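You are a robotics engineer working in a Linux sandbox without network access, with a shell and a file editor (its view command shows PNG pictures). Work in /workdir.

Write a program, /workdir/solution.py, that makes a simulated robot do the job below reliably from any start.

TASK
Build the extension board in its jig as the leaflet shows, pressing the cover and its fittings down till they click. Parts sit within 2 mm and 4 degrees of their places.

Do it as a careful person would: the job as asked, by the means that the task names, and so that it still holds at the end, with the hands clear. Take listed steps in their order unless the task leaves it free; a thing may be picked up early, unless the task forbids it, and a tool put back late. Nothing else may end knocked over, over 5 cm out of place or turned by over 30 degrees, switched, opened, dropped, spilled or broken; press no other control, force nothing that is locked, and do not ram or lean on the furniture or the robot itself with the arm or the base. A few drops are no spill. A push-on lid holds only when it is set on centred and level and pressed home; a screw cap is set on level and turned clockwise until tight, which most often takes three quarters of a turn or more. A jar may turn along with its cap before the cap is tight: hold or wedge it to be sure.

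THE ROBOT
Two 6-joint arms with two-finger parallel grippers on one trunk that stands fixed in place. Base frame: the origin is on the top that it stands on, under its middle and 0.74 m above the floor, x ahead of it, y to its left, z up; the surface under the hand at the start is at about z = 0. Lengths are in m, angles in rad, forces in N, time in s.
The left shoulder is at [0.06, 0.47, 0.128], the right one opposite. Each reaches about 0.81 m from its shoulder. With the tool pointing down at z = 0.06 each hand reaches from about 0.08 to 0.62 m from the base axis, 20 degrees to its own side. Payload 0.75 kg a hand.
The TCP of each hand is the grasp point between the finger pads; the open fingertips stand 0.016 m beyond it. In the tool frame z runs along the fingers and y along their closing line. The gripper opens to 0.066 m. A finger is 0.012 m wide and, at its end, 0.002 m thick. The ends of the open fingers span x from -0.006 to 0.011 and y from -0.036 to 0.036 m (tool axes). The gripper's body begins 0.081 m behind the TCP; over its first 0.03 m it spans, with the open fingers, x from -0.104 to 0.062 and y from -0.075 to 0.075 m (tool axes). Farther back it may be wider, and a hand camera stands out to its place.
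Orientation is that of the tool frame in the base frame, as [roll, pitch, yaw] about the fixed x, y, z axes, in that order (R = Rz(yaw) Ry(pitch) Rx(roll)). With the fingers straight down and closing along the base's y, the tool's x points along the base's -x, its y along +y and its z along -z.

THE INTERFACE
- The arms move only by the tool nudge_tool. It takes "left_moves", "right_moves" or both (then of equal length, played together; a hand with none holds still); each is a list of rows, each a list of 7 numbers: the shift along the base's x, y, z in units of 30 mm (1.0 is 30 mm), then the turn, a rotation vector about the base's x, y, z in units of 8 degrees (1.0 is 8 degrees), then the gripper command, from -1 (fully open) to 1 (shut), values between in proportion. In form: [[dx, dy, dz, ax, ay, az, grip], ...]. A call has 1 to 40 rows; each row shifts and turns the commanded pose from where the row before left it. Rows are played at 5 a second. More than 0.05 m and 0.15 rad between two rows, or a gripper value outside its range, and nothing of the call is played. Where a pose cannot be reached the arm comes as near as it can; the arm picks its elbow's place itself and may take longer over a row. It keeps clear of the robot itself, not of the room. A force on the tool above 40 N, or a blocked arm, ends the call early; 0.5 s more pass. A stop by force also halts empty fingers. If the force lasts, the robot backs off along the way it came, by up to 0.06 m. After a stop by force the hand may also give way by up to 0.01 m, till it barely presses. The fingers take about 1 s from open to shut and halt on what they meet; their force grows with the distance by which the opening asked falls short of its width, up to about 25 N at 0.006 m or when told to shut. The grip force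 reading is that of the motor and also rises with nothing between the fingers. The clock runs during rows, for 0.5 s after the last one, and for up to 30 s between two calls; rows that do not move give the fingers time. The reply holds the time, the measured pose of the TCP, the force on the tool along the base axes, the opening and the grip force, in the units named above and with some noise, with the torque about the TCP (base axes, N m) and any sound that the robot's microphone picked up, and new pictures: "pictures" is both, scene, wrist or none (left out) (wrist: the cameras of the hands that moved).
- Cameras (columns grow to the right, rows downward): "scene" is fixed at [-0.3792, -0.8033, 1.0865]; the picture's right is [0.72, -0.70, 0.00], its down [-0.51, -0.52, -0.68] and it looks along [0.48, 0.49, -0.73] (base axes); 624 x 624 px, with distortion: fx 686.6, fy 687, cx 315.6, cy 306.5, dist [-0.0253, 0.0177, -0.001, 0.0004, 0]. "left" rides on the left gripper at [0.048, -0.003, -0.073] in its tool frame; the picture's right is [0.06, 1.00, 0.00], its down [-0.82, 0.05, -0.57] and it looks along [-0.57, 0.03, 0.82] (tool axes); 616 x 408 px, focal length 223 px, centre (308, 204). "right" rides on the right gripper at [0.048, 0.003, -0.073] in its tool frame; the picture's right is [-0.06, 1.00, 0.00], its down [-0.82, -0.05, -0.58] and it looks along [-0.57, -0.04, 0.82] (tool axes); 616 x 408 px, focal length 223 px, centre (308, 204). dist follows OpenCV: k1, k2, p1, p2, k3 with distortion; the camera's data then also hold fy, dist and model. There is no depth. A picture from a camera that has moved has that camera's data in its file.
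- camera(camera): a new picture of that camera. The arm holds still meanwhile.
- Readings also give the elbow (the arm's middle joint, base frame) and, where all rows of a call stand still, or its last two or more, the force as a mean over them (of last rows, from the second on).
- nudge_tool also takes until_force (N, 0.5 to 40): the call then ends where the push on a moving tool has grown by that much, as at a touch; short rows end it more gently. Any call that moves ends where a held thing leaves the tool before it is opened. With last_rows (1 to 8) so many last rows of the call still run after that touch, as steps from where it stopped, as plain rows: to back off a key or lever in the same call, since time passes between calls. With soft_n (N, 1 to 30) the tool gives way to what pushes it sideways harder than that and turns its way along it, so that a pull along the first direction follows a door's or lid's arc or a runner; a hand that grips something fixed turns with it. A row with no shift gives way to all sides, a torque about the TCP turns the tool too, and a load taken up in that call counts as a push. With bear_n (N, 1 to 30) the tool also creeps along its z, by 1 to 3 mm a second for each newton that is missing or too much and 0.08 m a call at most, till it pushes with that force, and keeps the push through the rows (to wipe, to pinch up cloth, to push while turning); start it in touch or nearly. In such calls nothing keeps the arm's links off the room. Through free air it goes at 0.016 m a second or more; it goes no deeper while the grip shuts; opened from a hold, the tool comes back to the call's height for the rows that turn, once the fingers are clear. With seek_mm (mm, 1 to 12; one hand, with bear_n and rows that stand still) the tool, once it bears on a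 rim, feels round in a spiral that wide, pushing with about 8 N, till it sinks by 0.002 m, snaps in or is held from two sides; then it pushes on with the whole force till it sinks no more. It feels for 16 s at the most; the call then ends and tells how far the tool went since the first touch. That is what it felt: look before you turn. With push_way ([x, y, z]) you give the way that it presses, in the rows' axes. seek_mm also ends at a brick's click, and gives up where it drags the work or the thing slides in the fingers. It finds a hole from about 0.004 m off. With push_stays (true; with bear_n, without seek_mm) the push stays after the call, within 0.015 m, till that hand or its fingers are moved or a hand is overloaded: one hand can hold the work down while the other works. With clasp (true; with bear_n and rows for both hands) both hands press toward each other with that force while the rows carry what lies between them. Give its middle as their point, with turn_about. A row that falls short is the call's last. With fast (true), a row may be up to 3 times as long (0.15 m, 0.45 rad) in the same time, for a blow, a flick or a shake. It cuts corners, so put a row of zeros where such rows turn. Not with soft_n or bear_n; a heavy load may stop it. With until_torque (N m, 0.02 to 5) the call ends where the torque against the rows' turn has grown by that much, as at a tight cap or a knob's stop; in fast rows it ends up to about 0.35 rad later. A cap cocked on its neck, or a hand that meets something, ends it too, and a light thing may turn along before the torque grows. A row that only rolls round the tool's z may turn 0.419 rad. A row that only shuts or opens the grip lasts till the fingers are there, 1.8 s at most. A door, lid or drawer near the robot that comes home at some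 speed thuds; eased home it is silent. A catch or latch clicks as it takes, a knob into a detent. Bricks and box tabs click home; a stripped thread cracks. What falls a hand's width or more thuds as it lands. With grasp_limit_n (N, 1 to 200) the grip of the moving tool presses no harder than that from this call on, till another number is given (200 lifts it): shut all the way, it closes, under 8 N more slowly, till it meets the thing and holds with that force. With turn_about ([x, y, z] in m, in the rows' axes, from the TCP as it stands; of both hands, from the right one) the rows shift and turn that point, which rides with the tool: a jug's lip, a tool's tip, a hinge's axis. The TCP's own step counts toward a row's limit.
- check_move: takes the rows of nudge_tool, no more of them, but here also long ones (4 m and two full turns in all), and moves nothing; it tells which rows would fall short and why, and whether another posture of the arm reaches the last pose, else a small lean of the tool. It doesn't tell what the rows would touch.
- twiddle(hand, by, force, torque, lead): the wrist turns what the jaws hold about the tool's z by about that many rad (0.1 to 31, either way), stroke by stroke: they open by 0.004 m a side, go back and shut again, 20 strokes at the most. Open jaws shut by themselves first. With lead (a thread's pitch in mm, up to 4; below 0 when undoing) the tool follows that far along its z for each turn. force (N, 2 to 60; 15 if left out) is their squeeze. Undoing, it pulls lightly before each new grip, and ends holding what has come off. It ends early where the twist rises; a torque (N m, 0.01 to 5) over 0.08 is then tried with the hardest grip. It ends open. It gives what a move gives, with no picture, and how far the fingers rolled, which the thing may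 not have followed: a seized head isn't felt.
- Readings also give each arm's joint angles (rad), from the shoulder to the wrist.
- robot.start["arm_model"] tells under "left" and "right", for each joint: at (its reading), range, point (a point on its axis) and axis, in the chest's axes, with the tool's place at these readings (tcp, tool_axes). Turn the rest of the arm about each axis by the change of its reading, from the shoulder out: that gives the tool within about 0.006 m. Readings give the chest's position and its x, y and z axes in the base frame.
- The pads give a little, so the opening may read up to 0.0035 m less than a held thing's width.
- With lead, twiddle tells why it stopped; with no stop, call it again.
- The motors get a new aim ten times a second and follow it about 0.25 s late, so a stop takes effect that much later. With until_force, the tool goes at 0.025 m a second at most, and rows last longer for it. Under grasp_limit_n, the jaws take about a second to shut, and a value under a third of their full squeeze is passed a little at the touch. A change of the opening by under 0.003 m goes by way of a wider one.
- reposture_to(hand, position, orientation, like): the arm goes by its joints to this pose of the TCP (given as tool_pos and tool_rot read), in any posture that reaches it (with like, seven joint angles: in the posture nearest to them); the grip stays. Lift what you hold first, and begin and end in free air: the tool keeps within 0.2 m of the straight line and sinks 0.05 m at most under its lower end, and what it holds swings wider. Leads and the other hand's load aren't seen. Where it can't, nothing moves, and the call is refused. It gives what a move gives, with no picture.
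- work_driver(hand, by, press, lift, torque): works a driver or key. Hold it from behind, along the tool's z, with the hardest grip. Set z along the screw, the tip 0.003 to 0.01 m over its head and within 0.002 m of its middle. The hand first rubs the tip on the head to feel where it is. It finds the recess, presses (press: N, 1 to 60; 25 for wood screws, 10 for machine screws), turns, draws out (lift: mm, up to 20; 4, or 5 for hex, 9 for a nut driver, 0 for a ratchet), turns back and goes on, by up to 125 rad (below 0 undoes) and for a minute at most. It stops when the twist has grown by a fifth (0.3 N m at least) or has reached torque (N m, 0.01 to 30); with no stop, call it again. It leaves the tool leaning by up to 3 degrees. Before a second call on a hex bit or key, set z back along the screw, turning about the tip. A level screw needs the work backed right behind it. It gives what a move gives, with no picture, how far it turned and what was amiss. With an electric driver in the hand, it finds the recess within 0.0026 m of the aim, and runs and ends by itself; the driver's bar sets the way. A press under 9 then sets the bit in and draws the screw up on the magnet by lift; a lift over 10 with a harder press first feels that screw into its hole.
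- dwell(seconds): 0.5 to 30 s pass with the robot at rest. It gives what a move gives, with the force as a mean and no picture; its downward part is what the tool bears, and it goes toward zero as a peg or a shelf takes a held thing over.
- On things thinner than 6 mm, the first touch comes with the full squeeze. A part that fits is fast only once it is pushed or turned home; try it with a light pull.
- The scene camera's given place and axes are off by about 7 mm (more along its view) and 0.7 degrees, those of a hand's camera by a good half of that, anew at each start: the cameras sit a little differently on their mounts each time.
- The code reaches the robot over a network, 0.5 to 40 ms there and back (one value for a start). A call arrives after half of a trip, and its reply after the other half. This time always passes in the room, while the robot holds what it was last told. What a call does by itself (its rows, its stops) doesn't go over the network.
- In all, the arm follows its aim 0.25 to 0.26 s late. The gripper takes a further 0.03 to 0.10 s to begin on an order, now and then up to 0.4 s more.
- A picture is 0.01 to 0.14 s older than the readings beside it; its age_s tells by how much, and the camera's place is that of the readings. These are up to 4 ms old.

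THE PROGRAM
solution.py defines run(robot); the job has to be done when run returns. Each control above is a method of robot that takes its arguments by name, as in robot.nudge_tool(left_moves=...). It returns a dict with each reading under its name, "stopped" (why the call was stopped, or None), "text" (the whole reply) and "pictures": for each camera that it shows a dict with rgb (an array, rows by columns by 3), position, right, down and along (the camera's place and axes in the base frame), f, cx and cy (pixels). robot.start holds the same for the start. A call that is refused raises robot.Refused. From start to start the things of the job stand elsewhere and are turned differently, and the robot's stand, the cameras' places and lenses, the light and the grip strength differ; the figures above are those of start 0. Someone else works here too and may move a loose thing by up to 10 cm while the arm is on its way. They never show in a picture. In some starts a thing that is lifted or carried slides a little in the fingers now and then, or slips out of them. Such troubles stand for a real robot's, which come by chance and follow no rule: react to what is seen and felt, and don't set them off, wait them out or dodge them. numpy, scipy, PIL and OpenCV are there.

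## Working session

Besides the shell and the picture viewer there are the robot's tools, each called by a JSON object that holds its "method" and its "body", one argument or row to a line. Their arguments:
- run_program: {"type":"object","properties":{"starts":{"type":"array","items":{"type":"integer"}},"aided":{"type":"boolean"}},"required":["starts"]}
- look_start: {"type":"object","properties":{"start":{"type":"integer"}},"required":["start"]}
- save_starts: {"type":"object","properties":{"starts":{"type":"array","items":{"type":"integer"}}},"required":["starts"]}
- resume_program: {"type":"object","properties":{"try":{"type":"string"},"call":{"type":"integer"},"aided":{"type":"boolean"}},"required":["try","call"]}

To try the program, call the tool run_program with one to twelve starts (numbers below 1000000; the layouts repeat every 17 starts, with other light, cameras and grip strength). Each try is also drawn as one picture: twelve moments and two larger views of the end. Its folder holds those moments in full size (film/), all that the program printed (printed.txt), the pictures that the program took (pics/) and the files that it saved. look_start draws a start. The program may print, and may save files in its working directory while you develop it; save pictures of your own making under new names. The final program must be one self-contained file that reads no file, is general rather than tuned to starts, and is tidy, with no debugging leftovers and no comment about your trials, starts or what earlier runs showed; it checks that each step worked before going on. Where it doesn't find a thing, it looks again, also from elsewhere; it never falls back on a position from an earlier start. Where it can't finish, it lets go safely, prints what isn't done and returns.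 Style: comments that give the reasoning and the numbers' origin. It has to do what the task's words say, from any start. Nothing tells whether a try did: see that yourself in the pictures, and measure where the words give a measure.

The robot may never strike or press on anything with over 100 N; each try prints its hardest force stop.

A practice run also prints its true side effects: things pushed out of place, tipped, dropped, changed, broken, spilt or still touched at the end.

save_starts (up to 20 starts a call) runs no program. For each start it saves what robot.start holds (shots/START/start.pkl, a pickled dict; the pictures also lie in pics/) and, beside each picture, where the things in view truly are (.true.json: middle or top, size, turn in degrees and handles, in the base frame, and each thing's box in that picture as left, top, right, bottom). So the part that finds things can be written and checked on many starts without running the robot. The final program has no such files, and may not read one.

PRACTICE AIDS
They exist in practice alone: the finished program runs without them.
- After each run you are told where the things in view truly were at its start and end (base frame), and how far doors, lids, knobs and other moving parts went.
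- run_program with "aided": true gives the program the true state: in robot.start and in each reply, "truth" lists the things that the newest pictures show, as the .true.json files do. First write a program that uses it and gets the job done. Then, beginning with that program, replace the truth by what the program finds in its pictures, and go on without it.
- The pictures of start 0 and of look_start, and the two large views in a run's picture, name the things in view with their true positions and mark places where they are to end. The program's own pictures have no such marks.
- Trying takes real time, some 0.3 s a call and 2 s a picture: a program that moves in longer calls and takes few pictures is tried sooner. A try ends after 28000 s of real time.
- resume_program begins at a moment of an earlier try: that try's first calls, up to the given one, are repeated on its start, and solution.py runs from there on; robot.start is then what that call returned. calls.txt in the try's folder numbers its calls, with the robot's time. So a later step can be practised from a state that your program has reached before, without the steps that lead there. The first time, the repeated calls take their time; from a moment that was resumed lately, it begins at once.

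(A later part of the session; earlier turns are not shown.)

```bash
cd /workdir && export OMP_NUM_THREADS=1 && sed -n 1,400p runs/035_start109/trace.txt | awk '$1>=62 && $1<=112' | cut -c1-220
```

```text
62 fit green strip 0 0.41 0.12 445 15.55 [328.9 -507.1 0.0]
62 plan green strip right -0.67 24 [329.2 -506.7 0.0] [4.0 0.0 -30.0 -0.0 -0.0 -180.0] [202.3 -3.2 13.8]
63 home [0.2 1.0 -0.0] 0.23
64 home [0.1 0.1 0.6] 0.30
68 grasp 6.80 [-0.7 0.1 1.9 0.2 -0.1 0.2] [6.8 -1.3 0.5 0.5 0.0 0.0]
69 hand 0.22 0.25 456 [-0.3 -0.1 -0.0 0.0 0.0 -0.1] [-0.2 -0.1 -2.2 0.0 -2.3 -0.0] 6.80
69 truth [7.1 -1.1 0.0 -0.1 0.0 0.4]
70 hand 0.26 0.28 458 [-0.4 0.1 -0.0 -0.0 0.1 -0.0] [-0.1 0.1 -2.2 -0.0 -2.3 -0.0] 6.80
70 truth [-1.6 5.2 1.4 -0.1 1.0 0.3]
70 reg 0.45 1170 [-0.0 -0.1 -0.4 0.0 0.0 -0.0]
70 board 0.40 982 [-0.5 -0.2 -0.0 0.0 -0.0 -0.2]
71 hand 0.22 0.25 455 [-0.3 0.0 -0.0 -0.0 0.0 0.1] [0.0 -0.1 3.5 -0.0 -7.2 -0.1] 6.80
71 truth [-1.2 5.4 0.3 0.3 1.0 0.4]
71 reg 0.42 1230 [-0.2 0.0 -0.1 0.1 0.1 0.0]
71 board 0.37 1030 [-0.5 -0.2 0.1 0.0 -0.0 -0.2]
72 home [-1.0 0.8 0.5] 0.16
73 home [0.8 -0.4 0.0] 0.24
74 home [-0.5 0.4 0.3] 0.17
75 home [-0.1 0.1 0.3] 0.17
75 over [0.1 0.1 11.2 -0.0 -0.1 -0.2]
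79 in [-1.3 -0.2 3.2 0.1 0.3 -0.2] () [-1.0 5.1 1.3 -0.4 3.0 0.4]
82 reg 0.33 3182 [-0.2 0.8 -0.5 -0.0 -0.1 -0.1]
82 board 0.33 2486 [-0.6 -0.3 -0.0 -0.2 0.0 -0.1]
82 seat green strip 0.18 0.18 638 [0.7 2.0 1.8] [-0.4 -0.1 -0.4 0.0 0.1 -0.1] [0.6 -1.0 -1.6 2.5 0.0 -0.1]
82 truth [-1.8 6.4 4.9 -0.6 3.0 0.2]
84 reg 0.35 3303 [-0.0 -0.8 0.2 -0.2 0.0 -0.1]
84 board 0.34 2594 [-0.6 -0.3 -0.1 -0.0 -0.0 -0.1]
84 seat green strip 0.15 0.16 591 [1.9 2.0 2.7] [-0.4 0.1 -0.4 -0.0 0.1 0.3] [1.5 0.3 -1.1 -1.7 0.9 0.9]
84 truth [-0.8 6.6 4.5 -0.6 3.0 0.1]
84 EV setback green strip verify the green strip does not lie in its place
84 == green strip 120.00
86 reg 0.42 2575 [0.0 -0.4 0.1 -0.0 0.1 0.0]
86 board 0.38 2065 [-0.6 -0.2 -0.0 0.0 0.0 -0.1]
86 fit cover 0 0.68 0.59 492 35.03 [306.1 76.8 0.0]
86 reject green strip 0 0.57 0.15 586 3.75 [197.5 0.7 22.0]
86 fit green strip 0 0.40 0.30 586 7.23 [197.2 4.0 22.0]
86 lost to overlap green strip [200.8 -3.6 14.0]
86 new green strip 0 0.75 [200.6 4.8 18.9]
86 reject fuse holder 0 0.31 0.13 32 0.72 [272.9 13.0 0.0]
88 reg 0.40 2354 [0.2 0.7 0.1 0.0 -0.0 -0.1]
88 board 0.41 1640 [-0.6 -0.4 -0.1 -0.2 0.0 -0.1]
88 reject terminal block 0 0.26 0.07 226 1.00 [218.3 46.8 22.0]
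88 fit green strip 0 0.62 0.30 672 7.80 [207.5 4.6 22.0]
88 fit green strip 0 0.63 0.29 677 7.53 [207.2 2.8 22.0]
88 fit green strip 1 0.53 0.17 592 4.02 [211.5 6.4 25.9]
88 fit green strip 3 0.44 0.18 603 4.43 [210.5 4.5 25.9]
88 plan green strip right 0.43 24 [201.1 4.9 18.7] [-4.0 0.0 -30.0 0.0 0.0 0.0] [201.6 -3.7 14.0]
89 reg 0.49 1345 [-0.1 0.7 -0.4 0.1 0.0 -0.0]
89 board 0.47 1135 [-0.6 -0.3 -0.1 -0.0 -0.0 -0.1]
89 fit cover 0 0.76 0.41 664 40.12 [306.0 76.7 0.0]
89 fit green strip 0 0.60 0.26 477 5.78 [202.1 5.2 21.5]
89 fit green strip 0 0.62 0.28 466 6.14 [202.2 3.9 21.5]
89 fit green strip 2 0.36 0.41 299 7.04 [203.6 5.2 44.5]
89 plan green strip right -0.59 24 [202.6 4.5 18.6] [-4.0 0.0 -30.0 0.0 0.0 0.0] [201.8 -3.4 13.5]
90 reg 0.45 1497 [-0.3 0.2 -0.1 0.1 0.0 -0.0]
90 board 0.41 1271 [-0.7 -0.2 -0.0 -0.0 -0.0 -0.2]
90 fit cover 0 0.70 0.38 670 44.30 [307.0 75.8 0.0]
90 fit green strip 0 0.57 0.26 459 11.60 [200.9 -1.1 21.9]
90 fit green strip 0 0.59 0.27 463 5.86 [201.7 1.7 21.9]
90 fit green strip 2 0.32 0.40 383 7.86 [200.4 2.4 44.9]
90 plan green strip right -0.62 24 [202.2 3.7 20.1] [-4.0 0.0 -30.0 0.0 0.0 0.0] [201.4 -3.2 13.9]
91 home [-0.3 0.0 -0.8] 0.25
95 grasp 6.80 [-0.8 0.7 0.7 -0.0 0.1 0.3] [-1.8 -0.3 -1.6 -0.4 3.0 2.9]
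96 hand 0.30 0.28 454 [-0.0 0.1 0.1 0.0 0.1 -0.1] [0.0 0.1 4.1 0.0 -2.5 -0.1] 6.80
96 truth [-1.4 -0.2 -1.9 -0.1 3.0 2.7]
97 hand 0.28 0.27 459 [0.1 0.2 0.0 -0.0 0.0 0.1] [-0.0 0.1 2.6 -0.0 -1.6 0.0] 6.80
97 truth [-1.6 0.3 -1.6 0.2 1.0 0.6]
97 reg 0.46 1145 [0.0 -0.1 -0.4 -0.0 0.0 0.1]
97 board 0.40 953 [-0.7 -0.2 -0.0 -0.0 -0.0 -0.2]
98 hand 0.21 0.22 454 [-0.0 -0.2 0.0 0.0 -0.0 -0.2] [-0.0 -0.2 0.2 0.0 0.0 -0.2] 6.80
98 truth [-1.6 0.2 -2.1 0.2 1.0 0.1]
98 reg 0.44 1230 [-0.2 -0.1 -0.1 -0.0 0.1 0.0]
98 board 0.39 1039 [-0.7 -0.1 0.0 0.0 -0.0 -0.3]
99 home [-1.9 0.5 -0.8] 0.09
100 home [0.7 1.0 1.5] 0.15
101 home [0.4 -0.2 -0.4] 0.15
101 over [0.2 0.4 11.9 0.0 0.0 -0.1]
104 in [-0.1 0.7 5.7 -0.2 -0.3 -0.1] () [-1.5 0.4 -2.1 0.5 2.0 0.3]
105 EV seek None (-0.00 -0.00 -0.00)
105 in [-1.5 0.6 1.5 -0.3 0.3 -0.4] () [-1.5 -0.3 -1.9 0.8 0.0 0.4]
107 EV adrift [-6.0 -12.2 12.8 -2.8 2.9 -4.3]
108 reg 0.37 3187 [1.0 -0.1 -0.2 0.0 0.0 0.3]
108 board 0.38 2646 [-0.5 -0.4 0.0 -0.1 -0.1 -0.1]
108 seat green strip 0.39 0.38 654 [0.3 0.4 0.4] [0.3 -0.0 0.3 -0.0 -0.2 -0.3] [0.2 -0.1 0.3 -0.4 -0.1 -0.2]
108 truth [-2.0 -0.5 0.6 0.1 0.0 0.1]
108 == black strip 120.00
109 reg 0.38 3426 [0.3 0.5 0.1 0.1 -0.1 0.2]
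109 board 0.35 2985 [-0.7 -0.3 0.1 -0.1 -0.1 -0.0]
109 seat red strip 0.42 0.42 591 [0.6 0.8 0.3] [0.5 -0.2 -0.0 0.1 -0.0 0.0] [0.6 -0.3 -0.0 0.3 0.2 -0.3]
109 truth [-2.7 -1.2 0.2 0.1 0.0 0.2]
110 reg 0.39 3176 [0.4 -0.1 0.1 -0.1 -0.0 -0.0]
110 board 0.41 2539 [-0.6 -0.2 0.2 -0.1 -0.1 0.1]
110 seat green strip 0.42 0.42 642 [0.0 0.4 0.3] [0.0 0.2 0.1 0.1 -0.1 -0.3] [0.0 0.2 0.2 0.5 -0.1 -0.1]
110 truth [-2.2 -1.1 0.2 0.2 0.0 0.2]
110 plan black strip right 0.32 24 [114.9 -189.8 0.0] [-42.0 0.0 -30.0 -0.0 -0.0 -180.0] [217.2 -4.0 14.3]
111 reg 0.51 103 [-0.3 -0.5 -0.3 -0.1 -0.0 0.1]
111 board 0.00 0 [-0.6 -0.2 0.0 0.0 0.0 0.1]
111 fit socket 0 0.93 0.54 209 5.06 [55.8 -320.2 0.0]
111 fit black strip 0 0.55 0.37 411 6.30 [115.2 -190.5 0.0]
111 plan black strip right -0.68 24 [115.5 -190.0 0.0] [-42.0 0.0 -30.0 -0.0 -0.0 -180.0] [217.2 -3.7 14.0]
112 fit socket 0 0.78 0.45 211 7.50 [56.2 -319.3 0.0]
112 fit black strip 0 0.63 0.31 430 8.76 [116.3 -190.2 0.0]
112 plan black strip right -0.68 24 [115.4 -190.4 0.0] [-42.0 0.0 -30.0 -0.0 -0.0 -180.0] [217.2 -3.7 14.0]
```

```bash
cd /workdir && cat src/j_lookout.py
```

```text
from i_search import *
#<
LOG = []  #dev
# ---------------------------------------------------------------------------------------------
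# Keeping track: every picture confirms, moves, adds or removes things, and adds to the calibration.
# ---------------------------------------------------------------------------------------------

def about_grip(rest, angle):
    """The change of a thing's pose that turns it on the spot, about its middle or a strip's tab."""
    pivot = carry(rest.T, rest.kind.grip_at)
    return inv(rest.T) @ pose(pivot, rot(Z * angle)) @ pose(-pivot) @ rest.T


def turned_like(kind, T, model):
    """Of the poses that cannot be told from T, the one nearest to `model`."""
    yaw, step = yaw_of(inv(T) @ model), 2 * np.pi / kind.turns
    return T @ flat(0, 0, 0, yaw if kind.turns == ROUND else step * round(yaw / step))


Find = collections.namedtuple("Find", "merit rest fit lead askew")


def best_of(finds):
    """A plain face matches anything of its colour, so the finds with more edges are preferred."""
    most = max(find.fit.count for find in finds)
    return max(finds, key=lambda find: find.merit - find.fit.quality * (1 - np.sqrt(find.fit.count / most)))


class Lookout:
    def __init__(self, arms, room):
        self.arms, self.room, self.calibration = arms, room, Calibration(arms)
        self.jig = self.board = None  # the jig, and the frame in which the parts have their places
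        self.play = np.eye(4)         # between the two: the shell lies loosely between the stops
        self.tied = False             # whether both arms know the jig well enough to fit it unsought
        self.fallen = set()           # the kinds of which one may lie any way up
        self.gone = {}                # for a kind, the pose at which one was lost sight of

    def calibrate(self, view, fit, landmark):
        self.calibration.add(view, fit, landmark)
        if self.jig:
            self.set_board(self.calibration.jig, self.calibration.jig @ self.play)
        for thing in self.room.things:
            if thing.sighting:
                self.put_down(thing)
        for arm in self.arms:
            arm.carry_along()

    def set_board(self, jig, board):
        self.jig.T, self.board = jig, board
        for thing in self.room.built():
            thing.T = board @ thing.seat

    def grounded(self, rest, T, camera):
        """The pose of a thing that lies square, slid along the line of sight onto what is under it."""
        kind, place = rest.kind, rest.place(T)
        sight = carry(T, np.r_[kind.grip_at[:2], min(kind.top, 20)]) - camera[:3, 3]
        place[:3] += sight * (self.room.height(place[None], kind)[0] - place[2]) / sight[2]
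        return flat(*place) @ rest.T

    def put_down(self, thing):
        """Sets a thing's pose from its sighting, by the present calibration."""
        (arm, q, seen), kind = thing.sighting, thing.kind
        camera = arm.tool_at(q) @ arm.mount
        T = camera @ seen
        if thing.doubt is None:
            T = self.grounded(thing.rest, T, camera)
        elif kind.radius < 50:
            # A small thing shows its distance poorly, but with nothing near, its lowest corner is on the table.
            sight = (T - camera)[:3, 3]
            lying = pose(-sight * carry(T, kind.mesh.corners)[:, 2].min() / sight[2]) @ T
            if not self.touches(kind, T) and not self.touches(kind, lying):
                T = lying
        thing.T = T

    def forget(self, thing):
        self.room.things.remove(thing)
        self.gone[thing.kind] = thing.T

    def unseat(self, thing):
        """A part is not at its place after all, but probably lies tilted close by."""
        thing.seat, thing.lead, thing.distance = None, 0, 300
        thing.doubt = reframe(thing.T, spread(2, min(np.degrees(4 / thing.kind.radius), 8)))
        self.fallen.add(thing.kind)

    def see_fingers(self, arm):
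        view, seen = arm.view(fingers=True), inv(arm.mount)
        fit = fit_body(view, finger_body(arm.gap), seen, 2 * self.calibration.doubt(view, seen, "fingers"))
        if fit.quality > 0.45:
            self.calibrate(view, fit, "fingers")

    def rests(self, kind):
        return rests_of(kind) if kind in self.fallen else rests_of(kind)[:1]

    def touches(self, kind, T):
        """Whether a part at this pose comes within 3 mm of anything but the table and its own like."""
        return (self.room.obstacles(self.room.loose(kind)).gaps(carry(T, load_points(kind)))[1:] < 3).any()

    def askew(self, rest, T):
        """Whether a thing may lie tilted at this pose: by its shape, or fallen against another."""
        return not rest.square or (rest.kind in self.fallen or not rest.upright) and self.touches(rest.kind, T)

    def fit_near(self, search, rest, T, askew):
        """Fits the edges of a thing that the search has placed at T, right to within 3 px."""
        view, kind = search.view, rest.kind
        seen, height = inv(view.camera) @ T, (T @ inv(rest.T))[2, 3]
        give = (5, 8) if askew else (0.5, 0.5) if height > 1 else (0.2, 0.2)  # in height and in tilt
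        turn = 1 if kind.turns == ROUND and not rest.sideways else 20
        # Only large things show their distance better than the calibration knows it.
        doubt = (self.calibration.doubt(view, seen) * (2 if kind.gauge or kind is LEAFLET else 0.3)
                 + reframe(inv(rest.T), spread((30, 30, give[0]), (give[1], give[1], turn))))
        points = carry(inv(rest.T), rest.probes)
        points = points[view.shows(view.project(carry(seen, points))) | (np.arange(PROBES) % 20 == 0)]
        J = np.transpose([(view.project(carry(seen @ from_twist(step), points))
                           - view.project(carry(seen, points))).ravel() / 1e-4 for step in 1e-4 * np.eye(6)])
        slack = max(3, 1.5 * view.f / np.linalg.norm(seen[:3, 3]))
        doubt = np.linalg.inv(np.linalg.inv(doubt) + J.T @ J / len(points) / slack ** 2)
        starts = [T]
        if askew:
            # It may lean on something, and then lies higher and nearer along the line of sight.
            middle, lying = carry(T, points.mean(0)), T
            for _ in range(3):
                sight = middle - view.camera[:3, 3]
                rise = carry(lying, points.mean(0))[2] - middle[2]
                lying = self.room.dropped(kind, pose(sight * rise / sight[2]) @ T)
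            starts.append(lying)
        return max((fit_body(view, kind.body, inv(view.camera) @ start, doubt, search.scene) for start in starts),
                   key=lambda fit: fit.quality)

    def fit_again(self, search, thing):
        """One picture says little about a tilted thing along its line of sight; earlier ones fill in."""
        view = search.view
        seen = inv(view.camera) @ thing.T
        doubt = 2 * reframe(inv(thing.T), thing.doubt) + self.calibration.doubt(view, seen)
        return fit_body(view, thing.kind.body, seen, doubt, search.scene)

    def appraise(self, search, rest, score, T, known=None):
        """Fits a thing at those turns that leave its outline alike. Returns the best, if it convinces.

        If it is a `known` thing, what earlier pictures have told of its turn and its tilt counts too.
        """
        kind, askew, lead = rest.kind, self.askew(rest, T), 0
        count = (4 if kind is SOCKET and not rest.sideways
                 else 2 if rest.upright and kind.turns == 1 and kind is not LEAFLET else 1)
        turns = [T @ about_grip(rest, 2 * np.pi * k / count) for k in range(count)]
        if rest.upright:
            turns = [self.grounded(rest, turn, search.view.camera) for turn in turns]
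            turns = [turn for turn in turns if 1 < turn[2, 3] < 8] or turns  # sunk in a rack, if one is
        if known:
            turns.sort(key=lambda turn: apart(turn, known.T)[1])
            lead = known.lead * (apart(turns[0], known.T) < [20, 15 * DEG]).all()
        fits = [self.fit_near(search, rest, turn, askew) for turn in turns]
        if known and known.doubt is not None and askew:
            fits[0] = max((self.fit_again(search, known), 0.05), (fits[0], 0), key=lambda e: e[0].quality + e[1])[0]
        merits = [fit.quality * np.sqrt(fit.count) for fit in fits] + [0]
        merits[0] += lead
        fit, lead = fits[np.argmax(merits[:-1])], np.diff(sorted(merits))[-1]
        # The limits lie between the values of true things and of what they can be mistaken for.
        least, total = {JIG: 0.35, FUSE: 0.45, BLOCK: 0.4}.get(kind, 0.3), 0.8
        if kind in STRIPS.values():  # thin, and its brass glints; only the tab tells which one it is
            least, total = 0.12, 0.62 if kind is STRIPS["black"] else 0.45
            tab = search.view.project(carry(fit.T, kind.grip_at + [[x, 0, z] for x in (-4, 0, 4) for z in (0, 4, 8)]))
            match = likeness(search.view.sample(tab[None])[0], kind.mesh.colours[-1], search.view.ceiling, 0.14, 0.3, 2)
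            if np.sort(match * search.view.shows(tab))[4:].mean() < 0.35:  # its sides mirror what is round it
                least = np.inf
        if known:  # it has passed them before
            least, total = 0.7 * least, total - 0.1
        good = fit.quality > least and score + fit.quality > total and (kind is not JIG or lead > 1)
        LOG.append(['fit' if good else 'reject', kind.name, rests_of(kind).index(rest), score, fit.quality, fit.count, lead, T[:3, 3]])  #dev
        # Most things stand upright, so another rest has to match clearly better.
        return Find(score + fit.quality + 0.05 * rest.upright, rest, fit, lead, askew) if good else None

    def adopt(self, search, thing, find):
        view, kind, fit = search.view, thing.kind, find.fit
        seen = fit.T if find.rest.sideways else turned_like(kind, fit.T, inv(view.camera) @ thing.T)
        thing.rest, thing.lead = find.rest, find.lead
        thing.doubt = reframe(view.camera @ fit.T, fit.doubt) if find.askew else None
        thing.distance, thing.merit = np.linalg.norm(seen[:3, 3]), max(thing.merit, find.merit)
        thing.confirmed = view, find.merit
        search.explain([(kind.mesh, seen)])
        if kind is JIG:
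            self.calibrate(view, fit, "jig")
            return
        thing.sighting = view.arm, view.q, seen
        self.put_down(thing)
        if kind.gauge and not find.askew and thing.T[2, 3] < 1 and fit.quality > 0.45 and fit.count > 40:
            self.calibrate(view, fit, "table")

    def check(self, search, thing, closely):
        """Looks for a known thing near its place. It is forgotten if that place is plainly empty."""
        view, rest, kind = search.view, thing.rest, thing.kind
        place, seen = rest.place(thing.T)[None], inv(view.camera) @ thing.T
        in_sight, clear = search.pixels(rest, place)[1][0, :PROBES].mean(), command(view.camera, place, rest.radius)[0]
        if in_sight > 0.2 and clear > 0:
            error = np.sqrt(np.trace(self.calibration.doubt(view, seen, "jig")[:3, :3])) if self.jig else 20
            within, finds = min(6 + 1.5 * error + thing.distance / 80 + 6 * (thing.doubt is not None), 40), []
            score, share, T = search.locate(rest, min(0.8 * in_sight, 0.6), thing.T, within)
            shift = np.linalg.norm((rest.place(T) - place[0])[:2]) if score > 0.15 else np.inf
            there = shift < 2.5 * within
            if there:
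                found = inv(view.camera) @ T
                if shift < 5 and score > 0.4:
                    seen = found
                if share > 0.3 and (closely or shift > 8 or score < 0.4 or kind.radius > 100
                                    or np.linalg.norm(found[:3, 3]) < 0.85 * thing.distance):
                    finds.append(self.appraise(search, rest, score, T, thing))
                    there = score > 0.5
                if share > 0.3 and shift > 8:  # with its ends out of sight, its old place gets a head start
                    old_score, _, T = search.locate(rest, 0, thing.T, 2)
                    finds.append(old_score > 0.4 and self.appraise(search, rest, old_score + 0.1, T, thing))
            if kind.grips and kind.radius > 80 and (closely or score < 0.5):
                # A long part that has been moved along itself still half matches at its old place.
                other_score, share, T = search.locate(rest, 0.35)
                if other_score > max(score + 0.1, 0.4) and share > 0.3:
                    finds.append(self.appraise(search, rest, other_score, T))
            # From afar, its way up may have been mistaken. A round part topples even if only shifted.
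            if closely and (kind in self.fallen or kind.turns == ROUND):
                for other in rests_of(kind):
                    score, share, T = search.locate(other, 0.6, flat(*place[0]) @ other.T, within, any_turn=True)
                    if score > 0.25:
                        finds.append(self.appraise(search, other, score, T))
            if not there and not any(finds):  # the edges may show what the colours do not
                finds.append(self.appraise(search, rest, 0.25, thing.T, thing))
            if any(finds):
                return self.adopt(search, thing, best_of([find for find in finds if find]))
            if not there and in_sight > 0.7 and clear > 0.7 and kind is not JIG:
                probes = carry(seen @ inv(rest.T), rest.probes)
                if (view.cast(search.scene, view.project(probes))[1] > probes[:, 2] - 12).mean() > 0.8:
                    LOG.append(['lost', kind.name, score, share, thing.T[:3, 3]])  #dev
                    return self.forget(thing)
        search.explain([(kind.mesh, seen)])

    def discover(self, search, kind):
        """Looks for a thing that is not known yet, and tells whether one was found."""
        least_share, finds = 0.3 if kind is LEAFLET else 0.5 if kind.radius > 100 else 0.75, []
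        for rest in self.rests(kind):
            tried = []
            for _ in range(3 if rest.upright else 2):
                score, share, T = search.locate(rest, least_share, tried=tried)
                if score < 0.25:
                    break
                tried.append(T)
                find = share >= least_share and self.appraise(search, rest, score, T)
                # One more than there should be is either one that has been moved, or the truer find.
                if find and (sum(thing.kind is kind for thing in self.room.things) < COUNTS[kind] or any(
                        np.linalg.norm((thing.T - T)[:2, 3]) < 130 or thing.merit < find.merit
                        for thing in self.room.loose(kind))):
                    finds.append(find)
                    break
        if not finds:
            return False
        find = best_of(finds)
        thing = Thing(find.rest, search.view.camera @ find.fit.T)
        # Two parts cannot fill the same space: the one that matches this picture better is kept.
        for other in [other for other in self.room.things if other.seat is None and overlap(thing, other)]:
            if other.confirmed[0] is search.view and other.confirmed[1] >= find.merit:
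                return False
            LOG.append(['lost to overlap', other.kind.name, other.T[:3, 3]])  #dev
            self.forget(other)
        LOG.append(['new', kind.name, rests_of(kind).index(find.rest), find.merit, thing.T[:3, 3]])  #dev
        self.room.things.append(thing)
        if kind is JIG:
            self.jig, self.calibration.state[-3:] = thing, (*thing.T[:2, 3], yaw_of(thing.T))
        self.adopt(search, thing, find)
        return True

    def register(self, view):
        """Fits the jig with all that is built into it, then the board alone. These poses, unlike the
        calibration's, hold to a few tenths of a millimetre near where the hand is now."""
        built, seen = self.room.built(), inv(view.camera) @ self.calibration.jig
        board = [(thing.kind.mesh, thing.seat) for thing in built]
        fit = fit_body(view, JIG.body + [(mesh, self.play @ seat) for mesh, seat in board], seen,
                       2 * self.calibration.doubt(view, seen, "jig"), self.scene(view, built + [self.jig]))
        trace('reg', fit.quality, fit.count, tw(inv(seen) @ fit.T))  #dev
        if fit.quality < 0.3 or fit.count < 40:
            return False
        self.calibrate(view, fit, "jig")
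        self.set_board(view.camera @ fit.T, view.camera @ fit.T @ self.play)
        if board:
            alone = fit_body(view, board, fit.T @ self.play, spread((0.6, 0.6, 0.3), (0.2, 0.1, 0.25)),
                             self.scene(view, built))
            play = inv(fit.T) @ alone.T
            trace('board', alone.quality, alone.count, tw(play))  #dev
            if alone.quality > 0.3 and alone.count > 100:
                self.play = flat(*np.clip(play[:2, 3], -1.5, 1.5), 0, yaw_of(play))
                self.set_board(self.jig.T, view.camera @ alone.T)
        return True

    def scene(self, view, without):
        return [(thing.kind.mesh, inv(view.camera) @ thing.T) for thing in self.room.things if thing not in without]

    def see_in_hand(self, arm, pushed=False):
        """Measures the held part's pose in the tool, and tells how well the picture matches it.

        The camera cannot tell a part that hangs lower from one shifted toward it. But its weight only
        lets a part sink and pivot between the pads; it is shifted only when it has been `pushed`.
        """
        view, thing = arm.view(), arm.held[0]
        kind, tips = thing.kind, inv(arm.mount @ arm.anchor) @ pose(FINGERTIP)
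        up = arm.tool[2, :3]
        grip = tips @ pose(turn=rot(Y * np.arctan2(-up[0], -up[2])))  # y between the pads, z downward
        if arm.gap < 20:  # between close fingers, a part's top lies in their shadow
            view.toplight = 0.1
        pivot = 5 if pushed or kind.radius > 80 else 1
        held, slid = (fit_body(view, kind.body, arm.anchor, reframe(grip, doubt), self.scene(view, [thing]))
                      for doubt in (spread((0.4, 0.3, 0.2), (0.2, 0.3, 0.6)),
                                    spread((2 if pushed else 0.3, 0.3, 3), (0.3, pivot, 0.7))))
        trace('hand', held.quality, slid.quality, held.count, tw(inv(arm.anchor @ grip) @ held.T @ grip), tw(inv(arm.anchor @ grip) @ slid.T @ grip), arm.gap)  #dev
        if slid.quality > max(held.quality + 0.1, 0.3):
            trace('EV slid')  #dev
            arm.anchor, held = slid.T, slid
        arm.held = thing, arm.mount @ (held.T if held.quality > 0.25 else arm.anchor)
        arm.carry_along()
        trace('truth', truth_of(thing, arm.reply))  #dev
        return held.quality

    def in_place(self, view, thing):
        """Whether a picture shows a part at its seat or on its catch, and not better somewhere beside."""
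        self.register(view)
        kind, seen, others = thing.kind, inv(view.camera) @ thing.T, self.scene(view, [thing])
        # A part that has caught on a rim has one end up by its depth.
        tilt = min(np.degrees(kind.depth / kind.radius), 12)
        there, beside = (fit_body(view, kind.body, seen, doubt, others) for doubt in (
            spread((0.5, 0.5, 0.7), (0.4, min(tilt / 12, 0.4), 0.4)), spread((3, 1.5, 4), (4, tilt / 2, tilt / 3))))
        off = np.abs(carry(inv(seen) @ beside.T, kind.mesh.corners) - kind.mesh.corners).max(0)
        trace('seat', kind.name, there.quality, beside.quality, there.count, off, tw(inv(seen) @ there.T), tw(inv(seen) @ beside.T))  #dev
        trace('truth', truth_of(thing, view.arm.reply))  #dev
        best = beside if (off < [3, 3, kind.proud + 1.5 if kind.clicks else 3]).all() else there
        least = max(beside.quality - 0.05, 0.3)
        if kind in STRIPS.values():
            # It can wedge leaning in its channel, which puts the top of its tab 3 mm aside.
            if abs(carry(inv(seen) @ beside.T, kind.grip_at + 8 * Z)[1]) > 1.8:
                return False
            # With one end perched beyond the channel's, much of it still matches at its seat.
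            perches = [pose((5 * end, 0, RECESS / 2), rot(-Y * end * RECESS / 2 / kind.radius)) for end in (-1, 1)]
            least = max(beside.quality - 0.05, *(
                fit_body(view, kind.body, seen @ perch, spread((2.5, 1, 0.7), (3, 0.4, 0.4)), others).quality + 0.04
                for perch in perches), 0.25)
        return best.count > 20 and best.quality > least

    def observe(self, view, target=None):
        search, kinds = Search(view, self.room), SOUGHT
        if self.tied:
            if command(view.camera, self.jig.T[None, :3, 3], JIG.radius) > 0:
                self.register(view)
            search.explain([(thing.kind.mesh, inv(view.camera) @ thing.T) for thing in [self.jig] + self.room.built()])
            kinds = [kind for kind in SOUGHT if kind is not JIG]
        for kind in kinds:
            for thing in sorted(self.room.loose(kind), key=lambda thing: thing is target):
                self.check(search, thing, thing is target)
            for _ in range(COUNTS[kind] - sum(thing.kind is kind for thing in self.room.built())):
                if kind in (JIG, LEAFLET) and self.room.loose(kind) or not self.discover(search, kind):
                    break
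        for entry in LOG: trace(*entry)  #dev
        LOG.clear()  #dev
        return search
```

{"method": "run_program", "body": {
  "starts": [110,111,112,113,114,115,116,117,118,119,120,121],
  "aided": true
}}

```text
start 110: the program ran to its end; ended at 872 s after 359 calls; force stops 0; side effects: none; picture: runs/036_start110/film.png
truly, at the start (base frame, m): white lower shell middle [0.306, 0.23, 0.011], turned 179.0 degrees; red contact strip middle [0.48, -0.431, 0.012], turned 91.0 degrees; green contact strip middle [0.404, -0.262, 0.017], turned -107.0 degrees; black contact strip middle [0.341, -0.243, 0.017], turned -107.0 degrees; terminal block middle [0.217, 0.093, 0.01], turned 30.0 degrees; blue cover middle [0.431, 0.009, 0.014], turned -77.0 degrees; socket insert middle [0.211, -0.203, 0.01], turned -65.0 degrees; socket insert middle [0.519, -0.273, 0.01], turned 114.0 degrees; socket insert middle [0.557, -0.367, 0.01], turned 20.0 degrees; socket insert middle [0.385, -0.408, 0.01], turned 90.0 degrees; switch module middle [0.262, 0.309, 0.011], turned -108.0 degrees; fuse holder middle [0.346, 0.433, 0.011], turned 167.0 degrees; pilot lens middle [0.539, 0.363, 0.01], turned -148.0 degrees; strip stand middle [0.373, -0.252, 0.006], turned -107.0 degrees; leaflet middle [0.622, 0.022, 0.133], turned -90.0 degrees; small parts stand middle [0.405, 0.395, 0.007], turned -90.0 degrees
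truly, at the end (base frame, m): white lower shell middle [0.299, 0.027, 0.021], turned -90.0 degrees; blue cover middle [0.299, 0.026, 0.036], turned -90.0 degrees; socket insert middle [0.299, -0.027, 0.049], turned -90.0 degrees; socket insert middle [0.299, 0.019, 0.049], turned -90.0 degrees; socket insert middle [0.299, 0.065, 0.049], turned -90.0 degrees; socket insert middle [0.299, -0.073, 0.049], turned -90.0 degrees; switch module middle [0.3, 0.105, 0.05], turned -90.0 degrees; fuse holder middle [0.286, 0.135, 0.052], turned 135.0 degrees; pilot lens middle [0.313, 0.135, 0.051], turned 159.0 degrees; small parts stand middle [0.405, 0.395, 0.007], turned -90.0 degrees; strip stand middle [0.372, -0.252, 0.006], turned -107.0 degrees

start 111: the program ran to its end; ended at 942 s after 366 calls; force stops 0; side effects: none; picture: runs/036_start111/film.png
truly, at the start (base frame, m): white lower shell middle [0.222, 0.357, 0.011], turned 83.0 degrees; red contact strip middle [0.455, -0.388, 0.012], turned -66.0 degrees; green contact strip middle [0.044, -0.313, 0.012], turned -110.0 degrees; black contact strip middle [0.2, -0.278, 0.017], turned -89.0 degrees; terminal block middle [0.112, 0.066, 0.01], turned -21.0 degrees; blue cover middle [0.325, 0.022, 0.014], turned 93.0 degrees; socket insert middle [0.104, -0.024, 0.01], turned 165.0 degrees; socket insert middle [0.42, -0.245, 0.01], turned 159.0 degrees; socket insert middle [0.364, -0.378, 0.01], turned 78.0 degrees; socket insert middle [0.207, -0.445, 0.01], turned 154.0 degrees; switch module middle [0.352, 0.285, 0.011], turned 169.0 degrees; fuse holder middle [0.313, 0.184, 0.011], turned -114.0 degrees; pilot lens middle [0.424, 0.266, 0.01], turned -70.0 degrees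; leaflet middle [0.499, 0.025, 0.133], turned -90.0 degrees; strip stand middle [0.233, -0.278, 0.006], turned -89.0 degrees; small parts stand middle [0.305, 0.395, 0.007], turned -90.0 degrees
truly, at the end (base frame, m): white lower shell middle [0.2, 0.027, 0.021], turned -90.0 degrees; blue cover middle [0.2, 0.026, 0.036], turned -90.0 degrees; socket insert middle [0.2, -0.027, 0.049], turned -90.0 degrees; socket insert middle [0.2, 0.019, 0.049], turned -90.0 degrees; socket insert middle [0.2, -0.073, 0.049], turned -90.0 degrees; socket insert middle [0.2, 0.065, 0.049], turned -90.0 degrees; switch module middle [0.201, 0.105, 0.05], turned -90.0 degrees; fuse holder middle [0.187, 0.135, 0.052], turned 77.0 degrees; pilot lens middle [0.214, 0.135, 0.051], turned 93.0 degrees; small parts stand middle [0.305, 0.395, 0.007], turned -90.0 degrees; strip stand middle [0.232, -0.278, 0.006], turned -89.0 degrees

start 112: the program ran to its end; ended at 915 s after 372 calls; force stops 0; side effects: none; picture: runs/036_start112/film.png
truly, at the start (base frame, m): white lower shell middle [0.29, 0.367, 0.011], turned -66.0 degrees; red contact strip middle [0.336, -0.256, 0.017], turned -86.0 degrees; green contact strip middle [0.62, -0.306, 0.012], turned 35.0 degrees; black contact strip middle [0.303, -0.258, 0.017], turned -86.0 degrees; terminal block middle [0.426, 0.292, 0.01], turned 8.0 degrees; blue cover middle [0.398, 0.006, 0.014], turned -93.0 degrees; socket insert middle [0.112, -0.317, 0.01], turned 99.0 degrees; socket insert middle [0.111, -0.073, 0.01], turned 115.0 degrees; socket insert middle [0.445, -0.359, 0.01], turned -94.0 degrees; socket insert middle [0.359, -0.436, 0.01], turned 163.0 degrees; switch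 module middle [0.389, 0.172, 0.011], turned -150.0 degrees; fuse holder middle [0.471, 0.306, 0.011], turned 42.0 degrees; pilot lens middle [0.561, 0.452, 0.01], turned -117.0 degrees; strip stand middle [0.336, -0.256, 0.006], turned -86.0 degrees; leaflet middle [0.61, 0.077, 0.133], turned -88.0 degrees; small parts stand middle [0.405, 0.395, 0.007], turned -90.0 degrees
truly, at the end (base frame, m): white lower shell middle [0.3, 0.027, 0.021], turned -90.0 degrees; blue cover middle [0.3, 0.025, 0.036], turned -90.0 degrees; socket insert middle [0.3, 0.018, 0.049], turned -90.0 degrees; socket insert middle [0.3, -0.028, 0.049], turned -91.0 degrees; socket insert middle [0.299, -0.074, 0.049], turned -90.0 degrees; socket insert middle [0.3, 0.064, 0.049], turned -90.0 degrees; switch module middle [0.301, 0.105, 0.052], turned -91.0 degrees; fuse holder middle [0.287, 0.135, 0.052], turned -97.0 degrees; pilot lens middle [0.314, 0.134, 0.051], turned -179.0 degrees; small parts stand middle [0.405, 0.395, 0.007], turned -90.0 degrees; strip stand middle [0.335, -0.256, 0.006], turned -85.0 degrees

start 113: the program ran to its end; ended at 864 s after 343 calls; force stops 0; side effects: none; picture: runs/036_start113/film.png
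truly, at the start (base frame, m): white lower shell middle [0.191, 0.308, 0.011], turned 78.0 degrees; red contact strip middle [0.118, -0.22, 0.012], turned -116.0 degrees; green contact strip middle [0.473, -0.145, 0.012], turned -86.0 degrees; black contact strip middle [0.43, -0.346, 0.012], turned 110.0 degrees; terminal block middle [0.383, 0.266, 0.01], turned 173.0 degrees; blue cover middle [0.405, 0.053, 0.014], turned -92.0 degrees; socket insert middle [0.208, -0.005, 0.01], turned -99.0 degrees; socket insert middle [0.207, -0.2, 0.01], turned 84.0 degrees; socket insert middle [0.327, -0.511, 0.01], turned 96.0 degrees; socket insert middle [0.524, -0.363, 0.01], turned -90.0 degrees; switch module middle [0.137, 0.038, 0.011], turned 108.0 degrees; fuse holder middle [0.397, 0.468, 0.011], turned 28.0 degrees; pilot lens middle [0.48, 0.124, 0.01], turned 8.0 degrees; strip stand middle [0.33, -0.325, 0.006], turned -90.0 degrees; leaflet middle [0.614, -0.067, 0.133], turned -88.0 degrees; small parts stand middle [0.405, 0.345, 0.007], turned -90.0 degrees
truly, at the end (base frame, m): white lower shell middle [0.3, -0.023, 0.021], turned -90.0 degrees; blue cover middle [0.3, -0.024, 0.036], turned -90.0 degrees; socket insert middle [0.3, 0.015, 0.049], turned -90.0 degrees; socket insert middle [0.3, -0.031, 0.049], turned -90.0 degrees; socket insert middle [0.3, -0.123, 0.049], turned -90.0 degrees; socket insert middle [0.3, -0.077, 0.049], turned -90.0 degrees; switch module middle [0.301, 0.055, 0.05], turned -90.0 degrees; fuse holder middle [0.287, 0.085, 0.052], turned 169.0 degrees; pilot lens middle [0.314, 0.085, 0.051], turned -112.0 degrees; strip stand middle [0.33, -0.325, 0.006], turned -90.0 degrees; small parts stand middle [0.405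, 0.345, 0.007], turned -90.0 degrees; white tray middle [0.235, 0.87, 0.013], turned -90.0 degrees

start 114: the program ran to its end; ended at 925 s after 378 calls; force stops 0; side effects: none; picture: runs/036_start114/film.png
truly, at the start (base frame, m): white lower shell middle [0.185, 0.228, 0.011], turned 122.0 degrees; red contact strip middle [0.609, -0.439, 0.012], turned -72.0 degrees; green contact strip middle [0.363, -0.375, 0.017], turned -90.0 degrees; black contact strip middle [0.132, -0.231, 0.012], turned 21.0 degrees; terminal block middle [0.374, 0.387, 0.01], turned -129.0 degrees; blue cover middle [0.396, -0.059, 0.014], turned -85.0 degrees; socket insert middle [0.426, -0.277, 0.01], turned -109.0 degrees; socket insert middle [0.487, -0.374, 0.01], turned -105.0 degrees; socket insert middle [0.5, -0.502, 0.01], turned -115.0 degrees; socket insert middle [0.31, -0.535, 0.01], turned 19.0 degrees; switch module middle [0.472, 0.144, 0.011], turned -135.0 degrees; fuse holder middle [0.417, 0.101, 0.011], turned -105.0 degrees; pilot lens middle [0.374, 0.155, 0.01], turned 171.0 degrees; small parts stand middle [0.405, 0.295, 0.007], turned -90.0 degrees; strip stand middle [0.33, -0.375, 0.006], turned -90.0 degrees; white tray middle [0.235, 0.82, 0.013], turned -90.0 degrees
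truly, at the end (base frame, m): white lower shell middle [0.301, -0.073, 0.021], turned -90.0 degrees; blue cover middle [0.301, -0.074, 0.036], turned -90.0 degrees; socket insert middle [0.3, -0.173, 0.049], turned -90.0 degrees; socket insert middle [0.3, -0.127, 0.049], turned -90.0 degrees; socket insert middle [0.301, -0.081, 0.049], turned -90.0 degrees; socket insert middle [0.301, -0.035, 0.049], turned -90.0 degrees; switch module middle [0.301, 0.005, 0.05], turned -90.0 degrees; fuse holder middle [0.287, 0.035, 0.052], turned -38.0 degrees; pilot lens middle [0.314, 0.035, 0.051], turned 158.0 degrees; strip stand middle [0.327, -0.375, 0.006], turned -90.0 degrees; small parts stand middle [0.405, 0.295, 0.007], turned -90.0 degrees; white tray middle [0.235, 0.82, 0.013], turned -90.0 degrees

start 115: the program ran to its end; ended at 914 s after 363 calls; force stops 0; side effects: none; picture: runs/036_start115/film.png
truly, at the start (base frame, m): white lower shell middle [0.305, 0.361, 0.011], turned -85.0 degrees; red contact strip middle [0.347, -0.258, 0.017], turned -91.0 degrees; green contact strip middle [0.38, -0.259, 0.017], turned -91.0 degrees; black contact strip middle [0.511, -0.314, 0.012], turned -83.0 degrees; terminal block middle [0.114, 0.283, 0.01], turned 24.0 degrees; blue cover middle [0.413, 0.042, 0.014], turned 99.0 degrees; socket insert middle [0.106, -0.294, 0.01], turned 104.0 degrees; socket insert middle [0.144, -0.121, 0.01], turned 175.0 degrees; socket insert middle [0.36, -0.458, 0.01], turned -172.0 degrees; socket insert middle [0.186, -0.206, 0.01], turned 150.0 degrees; switch module middle [0.161, 0.323, 0.011], turned 155.0 degrees; fuse holder middle [0.379, 0.47, 0.011], turned -70.0 degrees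; pilot lens middle [0.593, 0.331, 0.01], turned 34.0 degrees; leaflet middle [0.58, 0.026, 0.133], turned -91.0 degrees; strip stand middle [0.347, -0.258, 0.006], turned -91.0 degrees; small parts stand middle [0.405, 0.395, 0.007], turned -90.0 degrees
truly, at the end (base frame, m): white lower shell middle [0.3, 0.026, 0.021], turned -90.0 degrees; blue cover middle [0.3, 0.025, 0.036], turned -90.0 degrees; socket insert middle [0.3, 0.018, 0.049], turned -90.0 degrees; socket insert middle [0.3, -0.074, 0.049], turned -90.0 degrees; socket insert middle [0.3, 0.064, 0.049], turned -90.0 degrees; socket insert middle [0.3, -0.028, 0.049], turned -90.0 degrees; switch module middle [0.3, 0.104, 0.051], turned -89.0 degrees; fuse holder middle [0.286, 0.134, 0.052], turned -107.0 degrees; pilot lens middle [0.313, 0.134, 0.051], turned -27.0 degrees; strip stand middle [0.345, -0.259, 0.006], turned -91.0 degrees

start 116: the program ran to its end; ended at 906 s after 361 calls; force stops 0; side effects: none; picture: runs/036_start116/film.png
truly, at the start (base frame, m): white lower shell middle [0.231, 0.391, 0.011], turned -77.0 degrees; red contact strip middle [0.423, -0.228, 0.012], turned -91.0 degrees; green contact strip middle [0.519, -0.47, 0.012], turned -102.0 degrees; black contact strip middle [0.166, -0.315, 0.012], turned 73.0 degrees; terminal block middle [0.434, 0.305, 0.01], turned 178.0 degrees; blue cover middle [0.404, 0.024, 0.014], turned -87.0 degrees; socket insert middle [0.226, 0.023, 0.01], turned -173.0 degrees; socket insert middle [0.135, -0.075, 0.01], turned 120.0 degrees; socket insert middle [0.355, -0.484, 0.01], turned -17.0 degrees; socket insert middle [0.607, -0.269, 0.01], turned -31.0 degrees; switch module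 middle [0.181, 0.131, 0.011], turned -66.0 degrees; fuse holder middle [0.353, 0.482, 0.011], turned -171.0 degrees; pilot lens middle [0.161, 0.216, 0.01], turned -111.0 degrees; strip stand middle [0.33, -0.275, 0.006], turned -90.0 degrees; leaflet middle [0.586, 0.117, 0.133], turned -88.0 degrees; small parts stand middle [0.405, 0.395, 0.007], turned -90.0 degrees
truly, at the end (base frame, m): white lower shell middle [0.3, 0.027, 0.021], turned -90.0 degrees; blue cover middle [0.3, 0.026, 0.036], turned -90.0 degrees; socket insert middle [0.3, -0.027, 0.049], turned -90.0 degrees; socket insert middle [0.3, -0.073, 0.049], turned -90.0 degrees; socket insert middle [0.3, 0.019, 0.049], turned -90.0 degrees; socket insert middle [0.3, 0.065, 0.049], turned -90.0 degrees; switch module middle [0.301, 0.105, 0.05], turned -91.0 degrees; fuse holder middle [0.287, 0.135, 0.052], turned 152.0 degrees; pilot lens middle [0.314, 0.135, 0.051], turned 7.0 degrees; small parts stand middle [0.405, 0.395, 0.007], turned -90.0 degrees; strip stand middle [0.33, -0.275, 0.006], turned -90.0 degrees

start 117: the program ran to its end; ended at 1054 s after 389 calls; force stops 0; side effects: none; picture: runs/036_start117/film.png
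truly, at the start (base frame, m): white lower shell middle [0.154, 0.092, 0.011], turned 79.0 degrees; red contact strip middle [0.28, -0.325, 0.017], turned -90.0 degrees; black contact strip middle [0.412, -0.52, 0.012], turned -156.0 degrees; terminal block middle [0.409, 0.161, 0.01], turned 70.0 degrees; blue cover middle [0.378, -0.008, 0.014], turned -80.0 degrees; socket insert middle [0.379, -0.259, 0.01], turned -89.0 degrees; socket insert middle [0.455, -0.338, 0.01], turned -148.0 degrees; socket insert middle [0.282, -0.474, 0.01], turned 109.0 degrees; socket insert middle [0.547, -0.379, 0.01], turned -2.0 degrees; switch module middle [0.323, 0.488, 0.011], turned -160.0 degrees; fuse holder middle [0.349, 0.153, 0.011], turned -163.0 degrees; pilot lens middle [0.075, 0.316, 0.01], turned -32.0 degrees; leaflet middle [0.557, -0.03, 0.133], turned -87.0 degrees; strip stand middle [0.28, -0.325, 0.006], turned -90.0 degrees; small parts stand middle [0.355, 0.345, 0.007], turned -90.0 degrees
truly, at the end (base frame, m): white lower shell middle [0.25, -0.023, 0.021], turned -90.0 degrees; blue cover middle [0.25, -0.025, 0.036], turned -90.0 degrees; socket insert middle [0.25, -0.078, 0.049], turned -90.0 degrees; socket insert middle [0.25, -0.032, 0.049], turned -90.0 degrees; socket insert middle [0.25, 0.014, 0.049], turned -90.0 degrees; switch module middle [0.251, 0.055, 0.051], turned -90.0 degrees; fuse holder middle [0.237, 0.085, 0.052], turned -103.0 degrees; pilot lens middle [0.264, 0.084, 0.051], turned 109.0 degrees; small parts stand middle [0.355, 0.345, 0.007], turned -90.0 degrees; strip stand middle [0.28, -0.325, 0.006], turned -90.0 degrees; white tray middle [0.185, 0.87, 0.013], turned -90.0 degrees

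start 118: the program ran to its end; ended at 889 s after 359 calls; force stops 0; side effects: none; picture: runs/036_start118/film.png
truly, at the start (base frame, m): white lower shell middle [0.338, 0.358, 0.011], turned -91.0 degrees; red contact strip middle [0.339, -0.282, 0.017], turned -72.0 degrees; green contact strip middle [0.37, -0.271, 0.017], turned -72.0 degrees; black contact strip middle [0.308, -0.292, 0.017], turned -72.0 degrees; terminal block middle [0.592, 0.355, 0.01], turned 106.0 degrees; blue cover middle [0.446, 0.001, 0.014], turned -92.0 degrees; socket insert middle [0.145, -0.107, 0.01], turned -130.0 degrees; socket insert middle [0.553, -0.195, 0.01], turned -11.0 degrees; socket insert middle [0.606, -0.401, 0.01], turned 34.0 degrees; socket insert middle [0.284, -0.452, 0.01], turned 39.0 degrees; switch module middle [0.456, 0.347, 0.011], turned 27.0 degrees; fuse holder middle [0.384, 0.192, 0.011], turned 7.0 degrees; pilot lens middle [0.148, 0.242, 0.01], turned 136.0 degrees; strip stand middle [0.339, -0.282, 0.006], turned -72.0 degrees; leaflet middle [0.605, 0.097, 0.133], turned -89.0 degrees; small parts stand middle [0.405, 0.395, 0.007], turned -90.0 degrees
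truly, at the end (base frame, m): white lower shell middle [0.3, 0.026, 0.021], turned -90.0 degrees; blue cover middle [0.3, 0.025, 0.036], turned -90.0 degrees; socket insert middle [0.301, -0.074, 0.049], turned -90.0 degrees; socket insert middle [0.3, 0.064, 0.049], turned -90.0 degrees; socket insert middle [0.3, 0.018, 0.049], turned -90.0 degrees; socket insert middle [0.3, -0.028, 0.049], turned -90.0 degrees; switch module middle [0.301, 0.104, 0.051], turned -90.0 degrees; fuse holder middle [0.287, 0.134, 0.052], turned -32.0 degrees; pilot lens middle [0.314, 0.134, 0.051], turned -96.0 degrees; small parts stand middle [0.405, 0.395, 0.007], turned -90.0 degrees; strip stand middle [0.336, -0.283, 0.006], turned -72.0 degrees

start 119: the program ran to its end; ended at 619 s after 195 calls; force stops 0; side effects: none; picture: runs/036_start119/film.png
truly, at the start (base frame, m): white lower shell middle [0.281, 0.282, 0.011], turned -90.0 degrees; red contact strip middle [0.29, -0.361, 0.017], turned -87.0 degrees; green contact strip middle [0.322, -0.359, 0.017], turned -87.0 degrees; black contact strip middle [0.214, -0.405, 0.012], turned -87.0 degrees; terminal block middle [0.113, 0.043, 0.01], turned 57.0 degrees; blue cover middle [0.371, -0.031, 0.014], turned 99.0 degrees; socket insert middle [0.413, -0.527, 0.01], turned 1.0 degrees; socket insert middle [0.033, -0.188, 0.01], turned 9.0 degrees; socket insert middle [0.436, -0.344, 0.01], turned -104.0 degrees; socket insert middle [0.568, -0.358, 0.01], turned -127.0 degrees; switch module middle [0.214, 0.3, 0.011], turned -31.0 degrees; fuse holder middle [0.408, 0.237, 0.011], turned 43.0 degrees; pilot lens middle [0.401, 0.491, 0.01], turned -99.0 degrees; leaflet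 middle [0.565, -0.043, 0.133], turned -90.0 degrees; strip stand middle [0.29, -0.361, 0.006], turned -87.0 degrees; small parts stand middle [0.355, 0.345, 0.007], turned -90.0 degrees
truly, at the end (base frame, m): white lower shell middle [0.25, -0.023, 0.021], turned -90.0 degrees; red contact strip middle [0.233, -0.054, 0.026], turned -90.0 degrees; green contact strip middle [0.249, -0.054, 0.026], turned -90.0 degrees; black contact strip middle [0.214, -0.405, 0.012], turned -87.0 degrees; blue cover middle [0.371, -0.031, 0.014], turned 99.0 degrees; socket insert middle [0.413, -0.527, 0.01], turned 1.0 degrees; socket insert middle [0.033, -0.188, 0.01], turned 9.0 degrees; socket insert middle [0.436, -0.344, 0.01], turned -104.0 degrees; socket insert middle [0.568, -0.358, 0.01], turned -127.0 degrees; switch module middle [0.214, 0.3, 0.011], turned -31.0 degrees; fuse holder middle [0.408, 0.237, 0.011], turned 43.0 degrees; pilot lens middle [0.401, 0.491, 0.01], turned -99.0 degrees; strip stand middle [0.287, -0.362, 0.006], turned -87.0 degrees; small parts stand middle [0.355, 0.345, 0.007], turned -90.0 degrees
Stopped because the fingers do not get down beside the black strip. Not built in: black strip, terminal block, cover, socket, socket, socket, socket, switch, pilot lens, fuse holder

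start 120: the program ran to its end; ended at 853 s after 350 calls; force stops 0; side effects: none; picture: runs/036_start120/film.png
truly, at the start (base frame, m): white lower shell middle [0.228, 0.229, 0.011], turned -116.0 degrees; red contact strip middle [0.316, -0.316, 0.017], turned -89.0 degrees; green contact strip middle [0.393, -0.354, 0.012], turned 93.0 degrees; black contact strip middle [0.497, -0.498, 0.012], turned 150.0 degrees; terminal block middle [0.292, 0.477, 0.01], turned 24.0 degrees; blue cover middle [0.392, -0.065, 0.014], turned -92.0 degrees; socket insert middle [0.131, -0.222, 0.01], turned -117.0 degrees; socket insert middle [0.451, -0.305, 0.01], turned -19.0 degrees; socket insert middle [0.565, -0.265, 0.01], turned 15.0 degrees; socket insert middle [0.517, -0.398, 0.01], turned -16.0 degrees; switch module middle [0.484, 0.473, 0.011], turned -37.0 degrees; fuse holder middle [0.361, 0.17, 0.011], turned 16.0 degrees; pilot lens middle [0.484, 0.428, 0.01], turned -2.0 degrees; leaflet middle [0.569, 0.009, 0.133], turned -92.0 degrees; strip stand middle [0.316, -0.316, 0.006], turned -89.0 degrees; small parts stand middle [0.405, 0.345, 0.007], turned -90.0 degrees
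truly, at the end (base frame, m): white lower shell middle [0.301, -0.023, 0.021], turned -90.0 degrees; blue cover middle [0.301, -0.024, 0.036], turned -90.0 degrees; socket insert middle [0.301, -0.123, 0.049], turned -90.0 degrees; socket insert middle [0.301, -0.077, 0.049], turned -90.0 degrees; socket insert middle [0.3, 0.015, 0.049], turned -90.0 degrees; socket insert middle [0.301, -0.031, 0.049], turned -90.0 degrees; switch module middle [0.301, 0.055, 0.05], turned -90.0 degrees; fuse holder middle [0.287, 0.084, 0.052], turned 90.0 degrees; pilot lens middle [0.314, 0.085, 0.051], turned -171.0 degrees; strip stand middle [0.315, -0.316, 0.006], turned -89.0 degrees

start 121: the program ran to its end; ended at 934 s after 393 calls; force stops 0; side effects: none; picture: runs/036_start121/film.png
truly, at the start (base frame, m): white lower shell middle [0.222, 0.299, 0.011], turned -101.0 degrees; red contact strip middle [0.371, -0.49, 0.012], turned -21.0 degrees; green contact strip middle [0.363, -0.275, 0.017], turned -90.0 degrees; black contact strip middle [0.085, -0.266, 0.012], turned 75.0 degrees; terminal block middle [0.201, 0.082, 0.01], turned 115.0 degrees; blue cover middle [0.435, -0.025, 0.014], turned -96.0 degrees; socket insert middle [0.094, -0.072, 0.01], turned 169.0 degrees; socket insert middle [0.425, -0.224, 0.01], turned 89.0 degrees; socket insert middle [0.61, -0.306, 0.01], turned 98.0 degrees; socket insert middle [0.555, -0.24, 0.01], turned -107.0 degrees; switch module middle [0.512, 0.389, 0.011], turned 26.0 degrees; fuse holder middle [0.365, 0.176, 0.011], turned 136.0 degrees; pilot lens middle [0.343, 0.264, 0.01], turned 51.0 degrees; strip stand middle [0.33, -0.275, 0.006], turned -90.0 degrees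; leaflet middle [0.617, 0.042, 0.133], turned -89.0 degrees; small parts stand middle [0.405, 0.395, 0.007], turned -90.0 degrees
truly, at the end (base frame, m): white lower shell middle [0.3, 0.027, 0.021], turned -90.0 degrees; blue cover middle [0.3, 0.025, 0.036], turned -90.0 degrees; socket insert middle [0.3, 0.018, 0.049], turned -90.0 degrees; socket insert middle [0.3, -0.074, 0.049], turned -90.0 degrees; socket insert middle [0.3, 0.064, 0.049], turned -91.0 degrees; socket insert middle [0.3, -0.028, 0.049], turned -90.0 degrees; switch module middle [0.301, 0.104, 0.05], turned -90.0 degrees; fuse holder middle [0.287, 0.135, 0.052], turned 116.0 degrees; pilot lens middle [0.314, 0.134, 0.051], turned 158.0 degrees; small parts stand middle [0.405, 0.395, 0.007], turned -90.0 degrees; strip stand middle [0.329, -0.275, 0.006], turned -90.0 degrees
```

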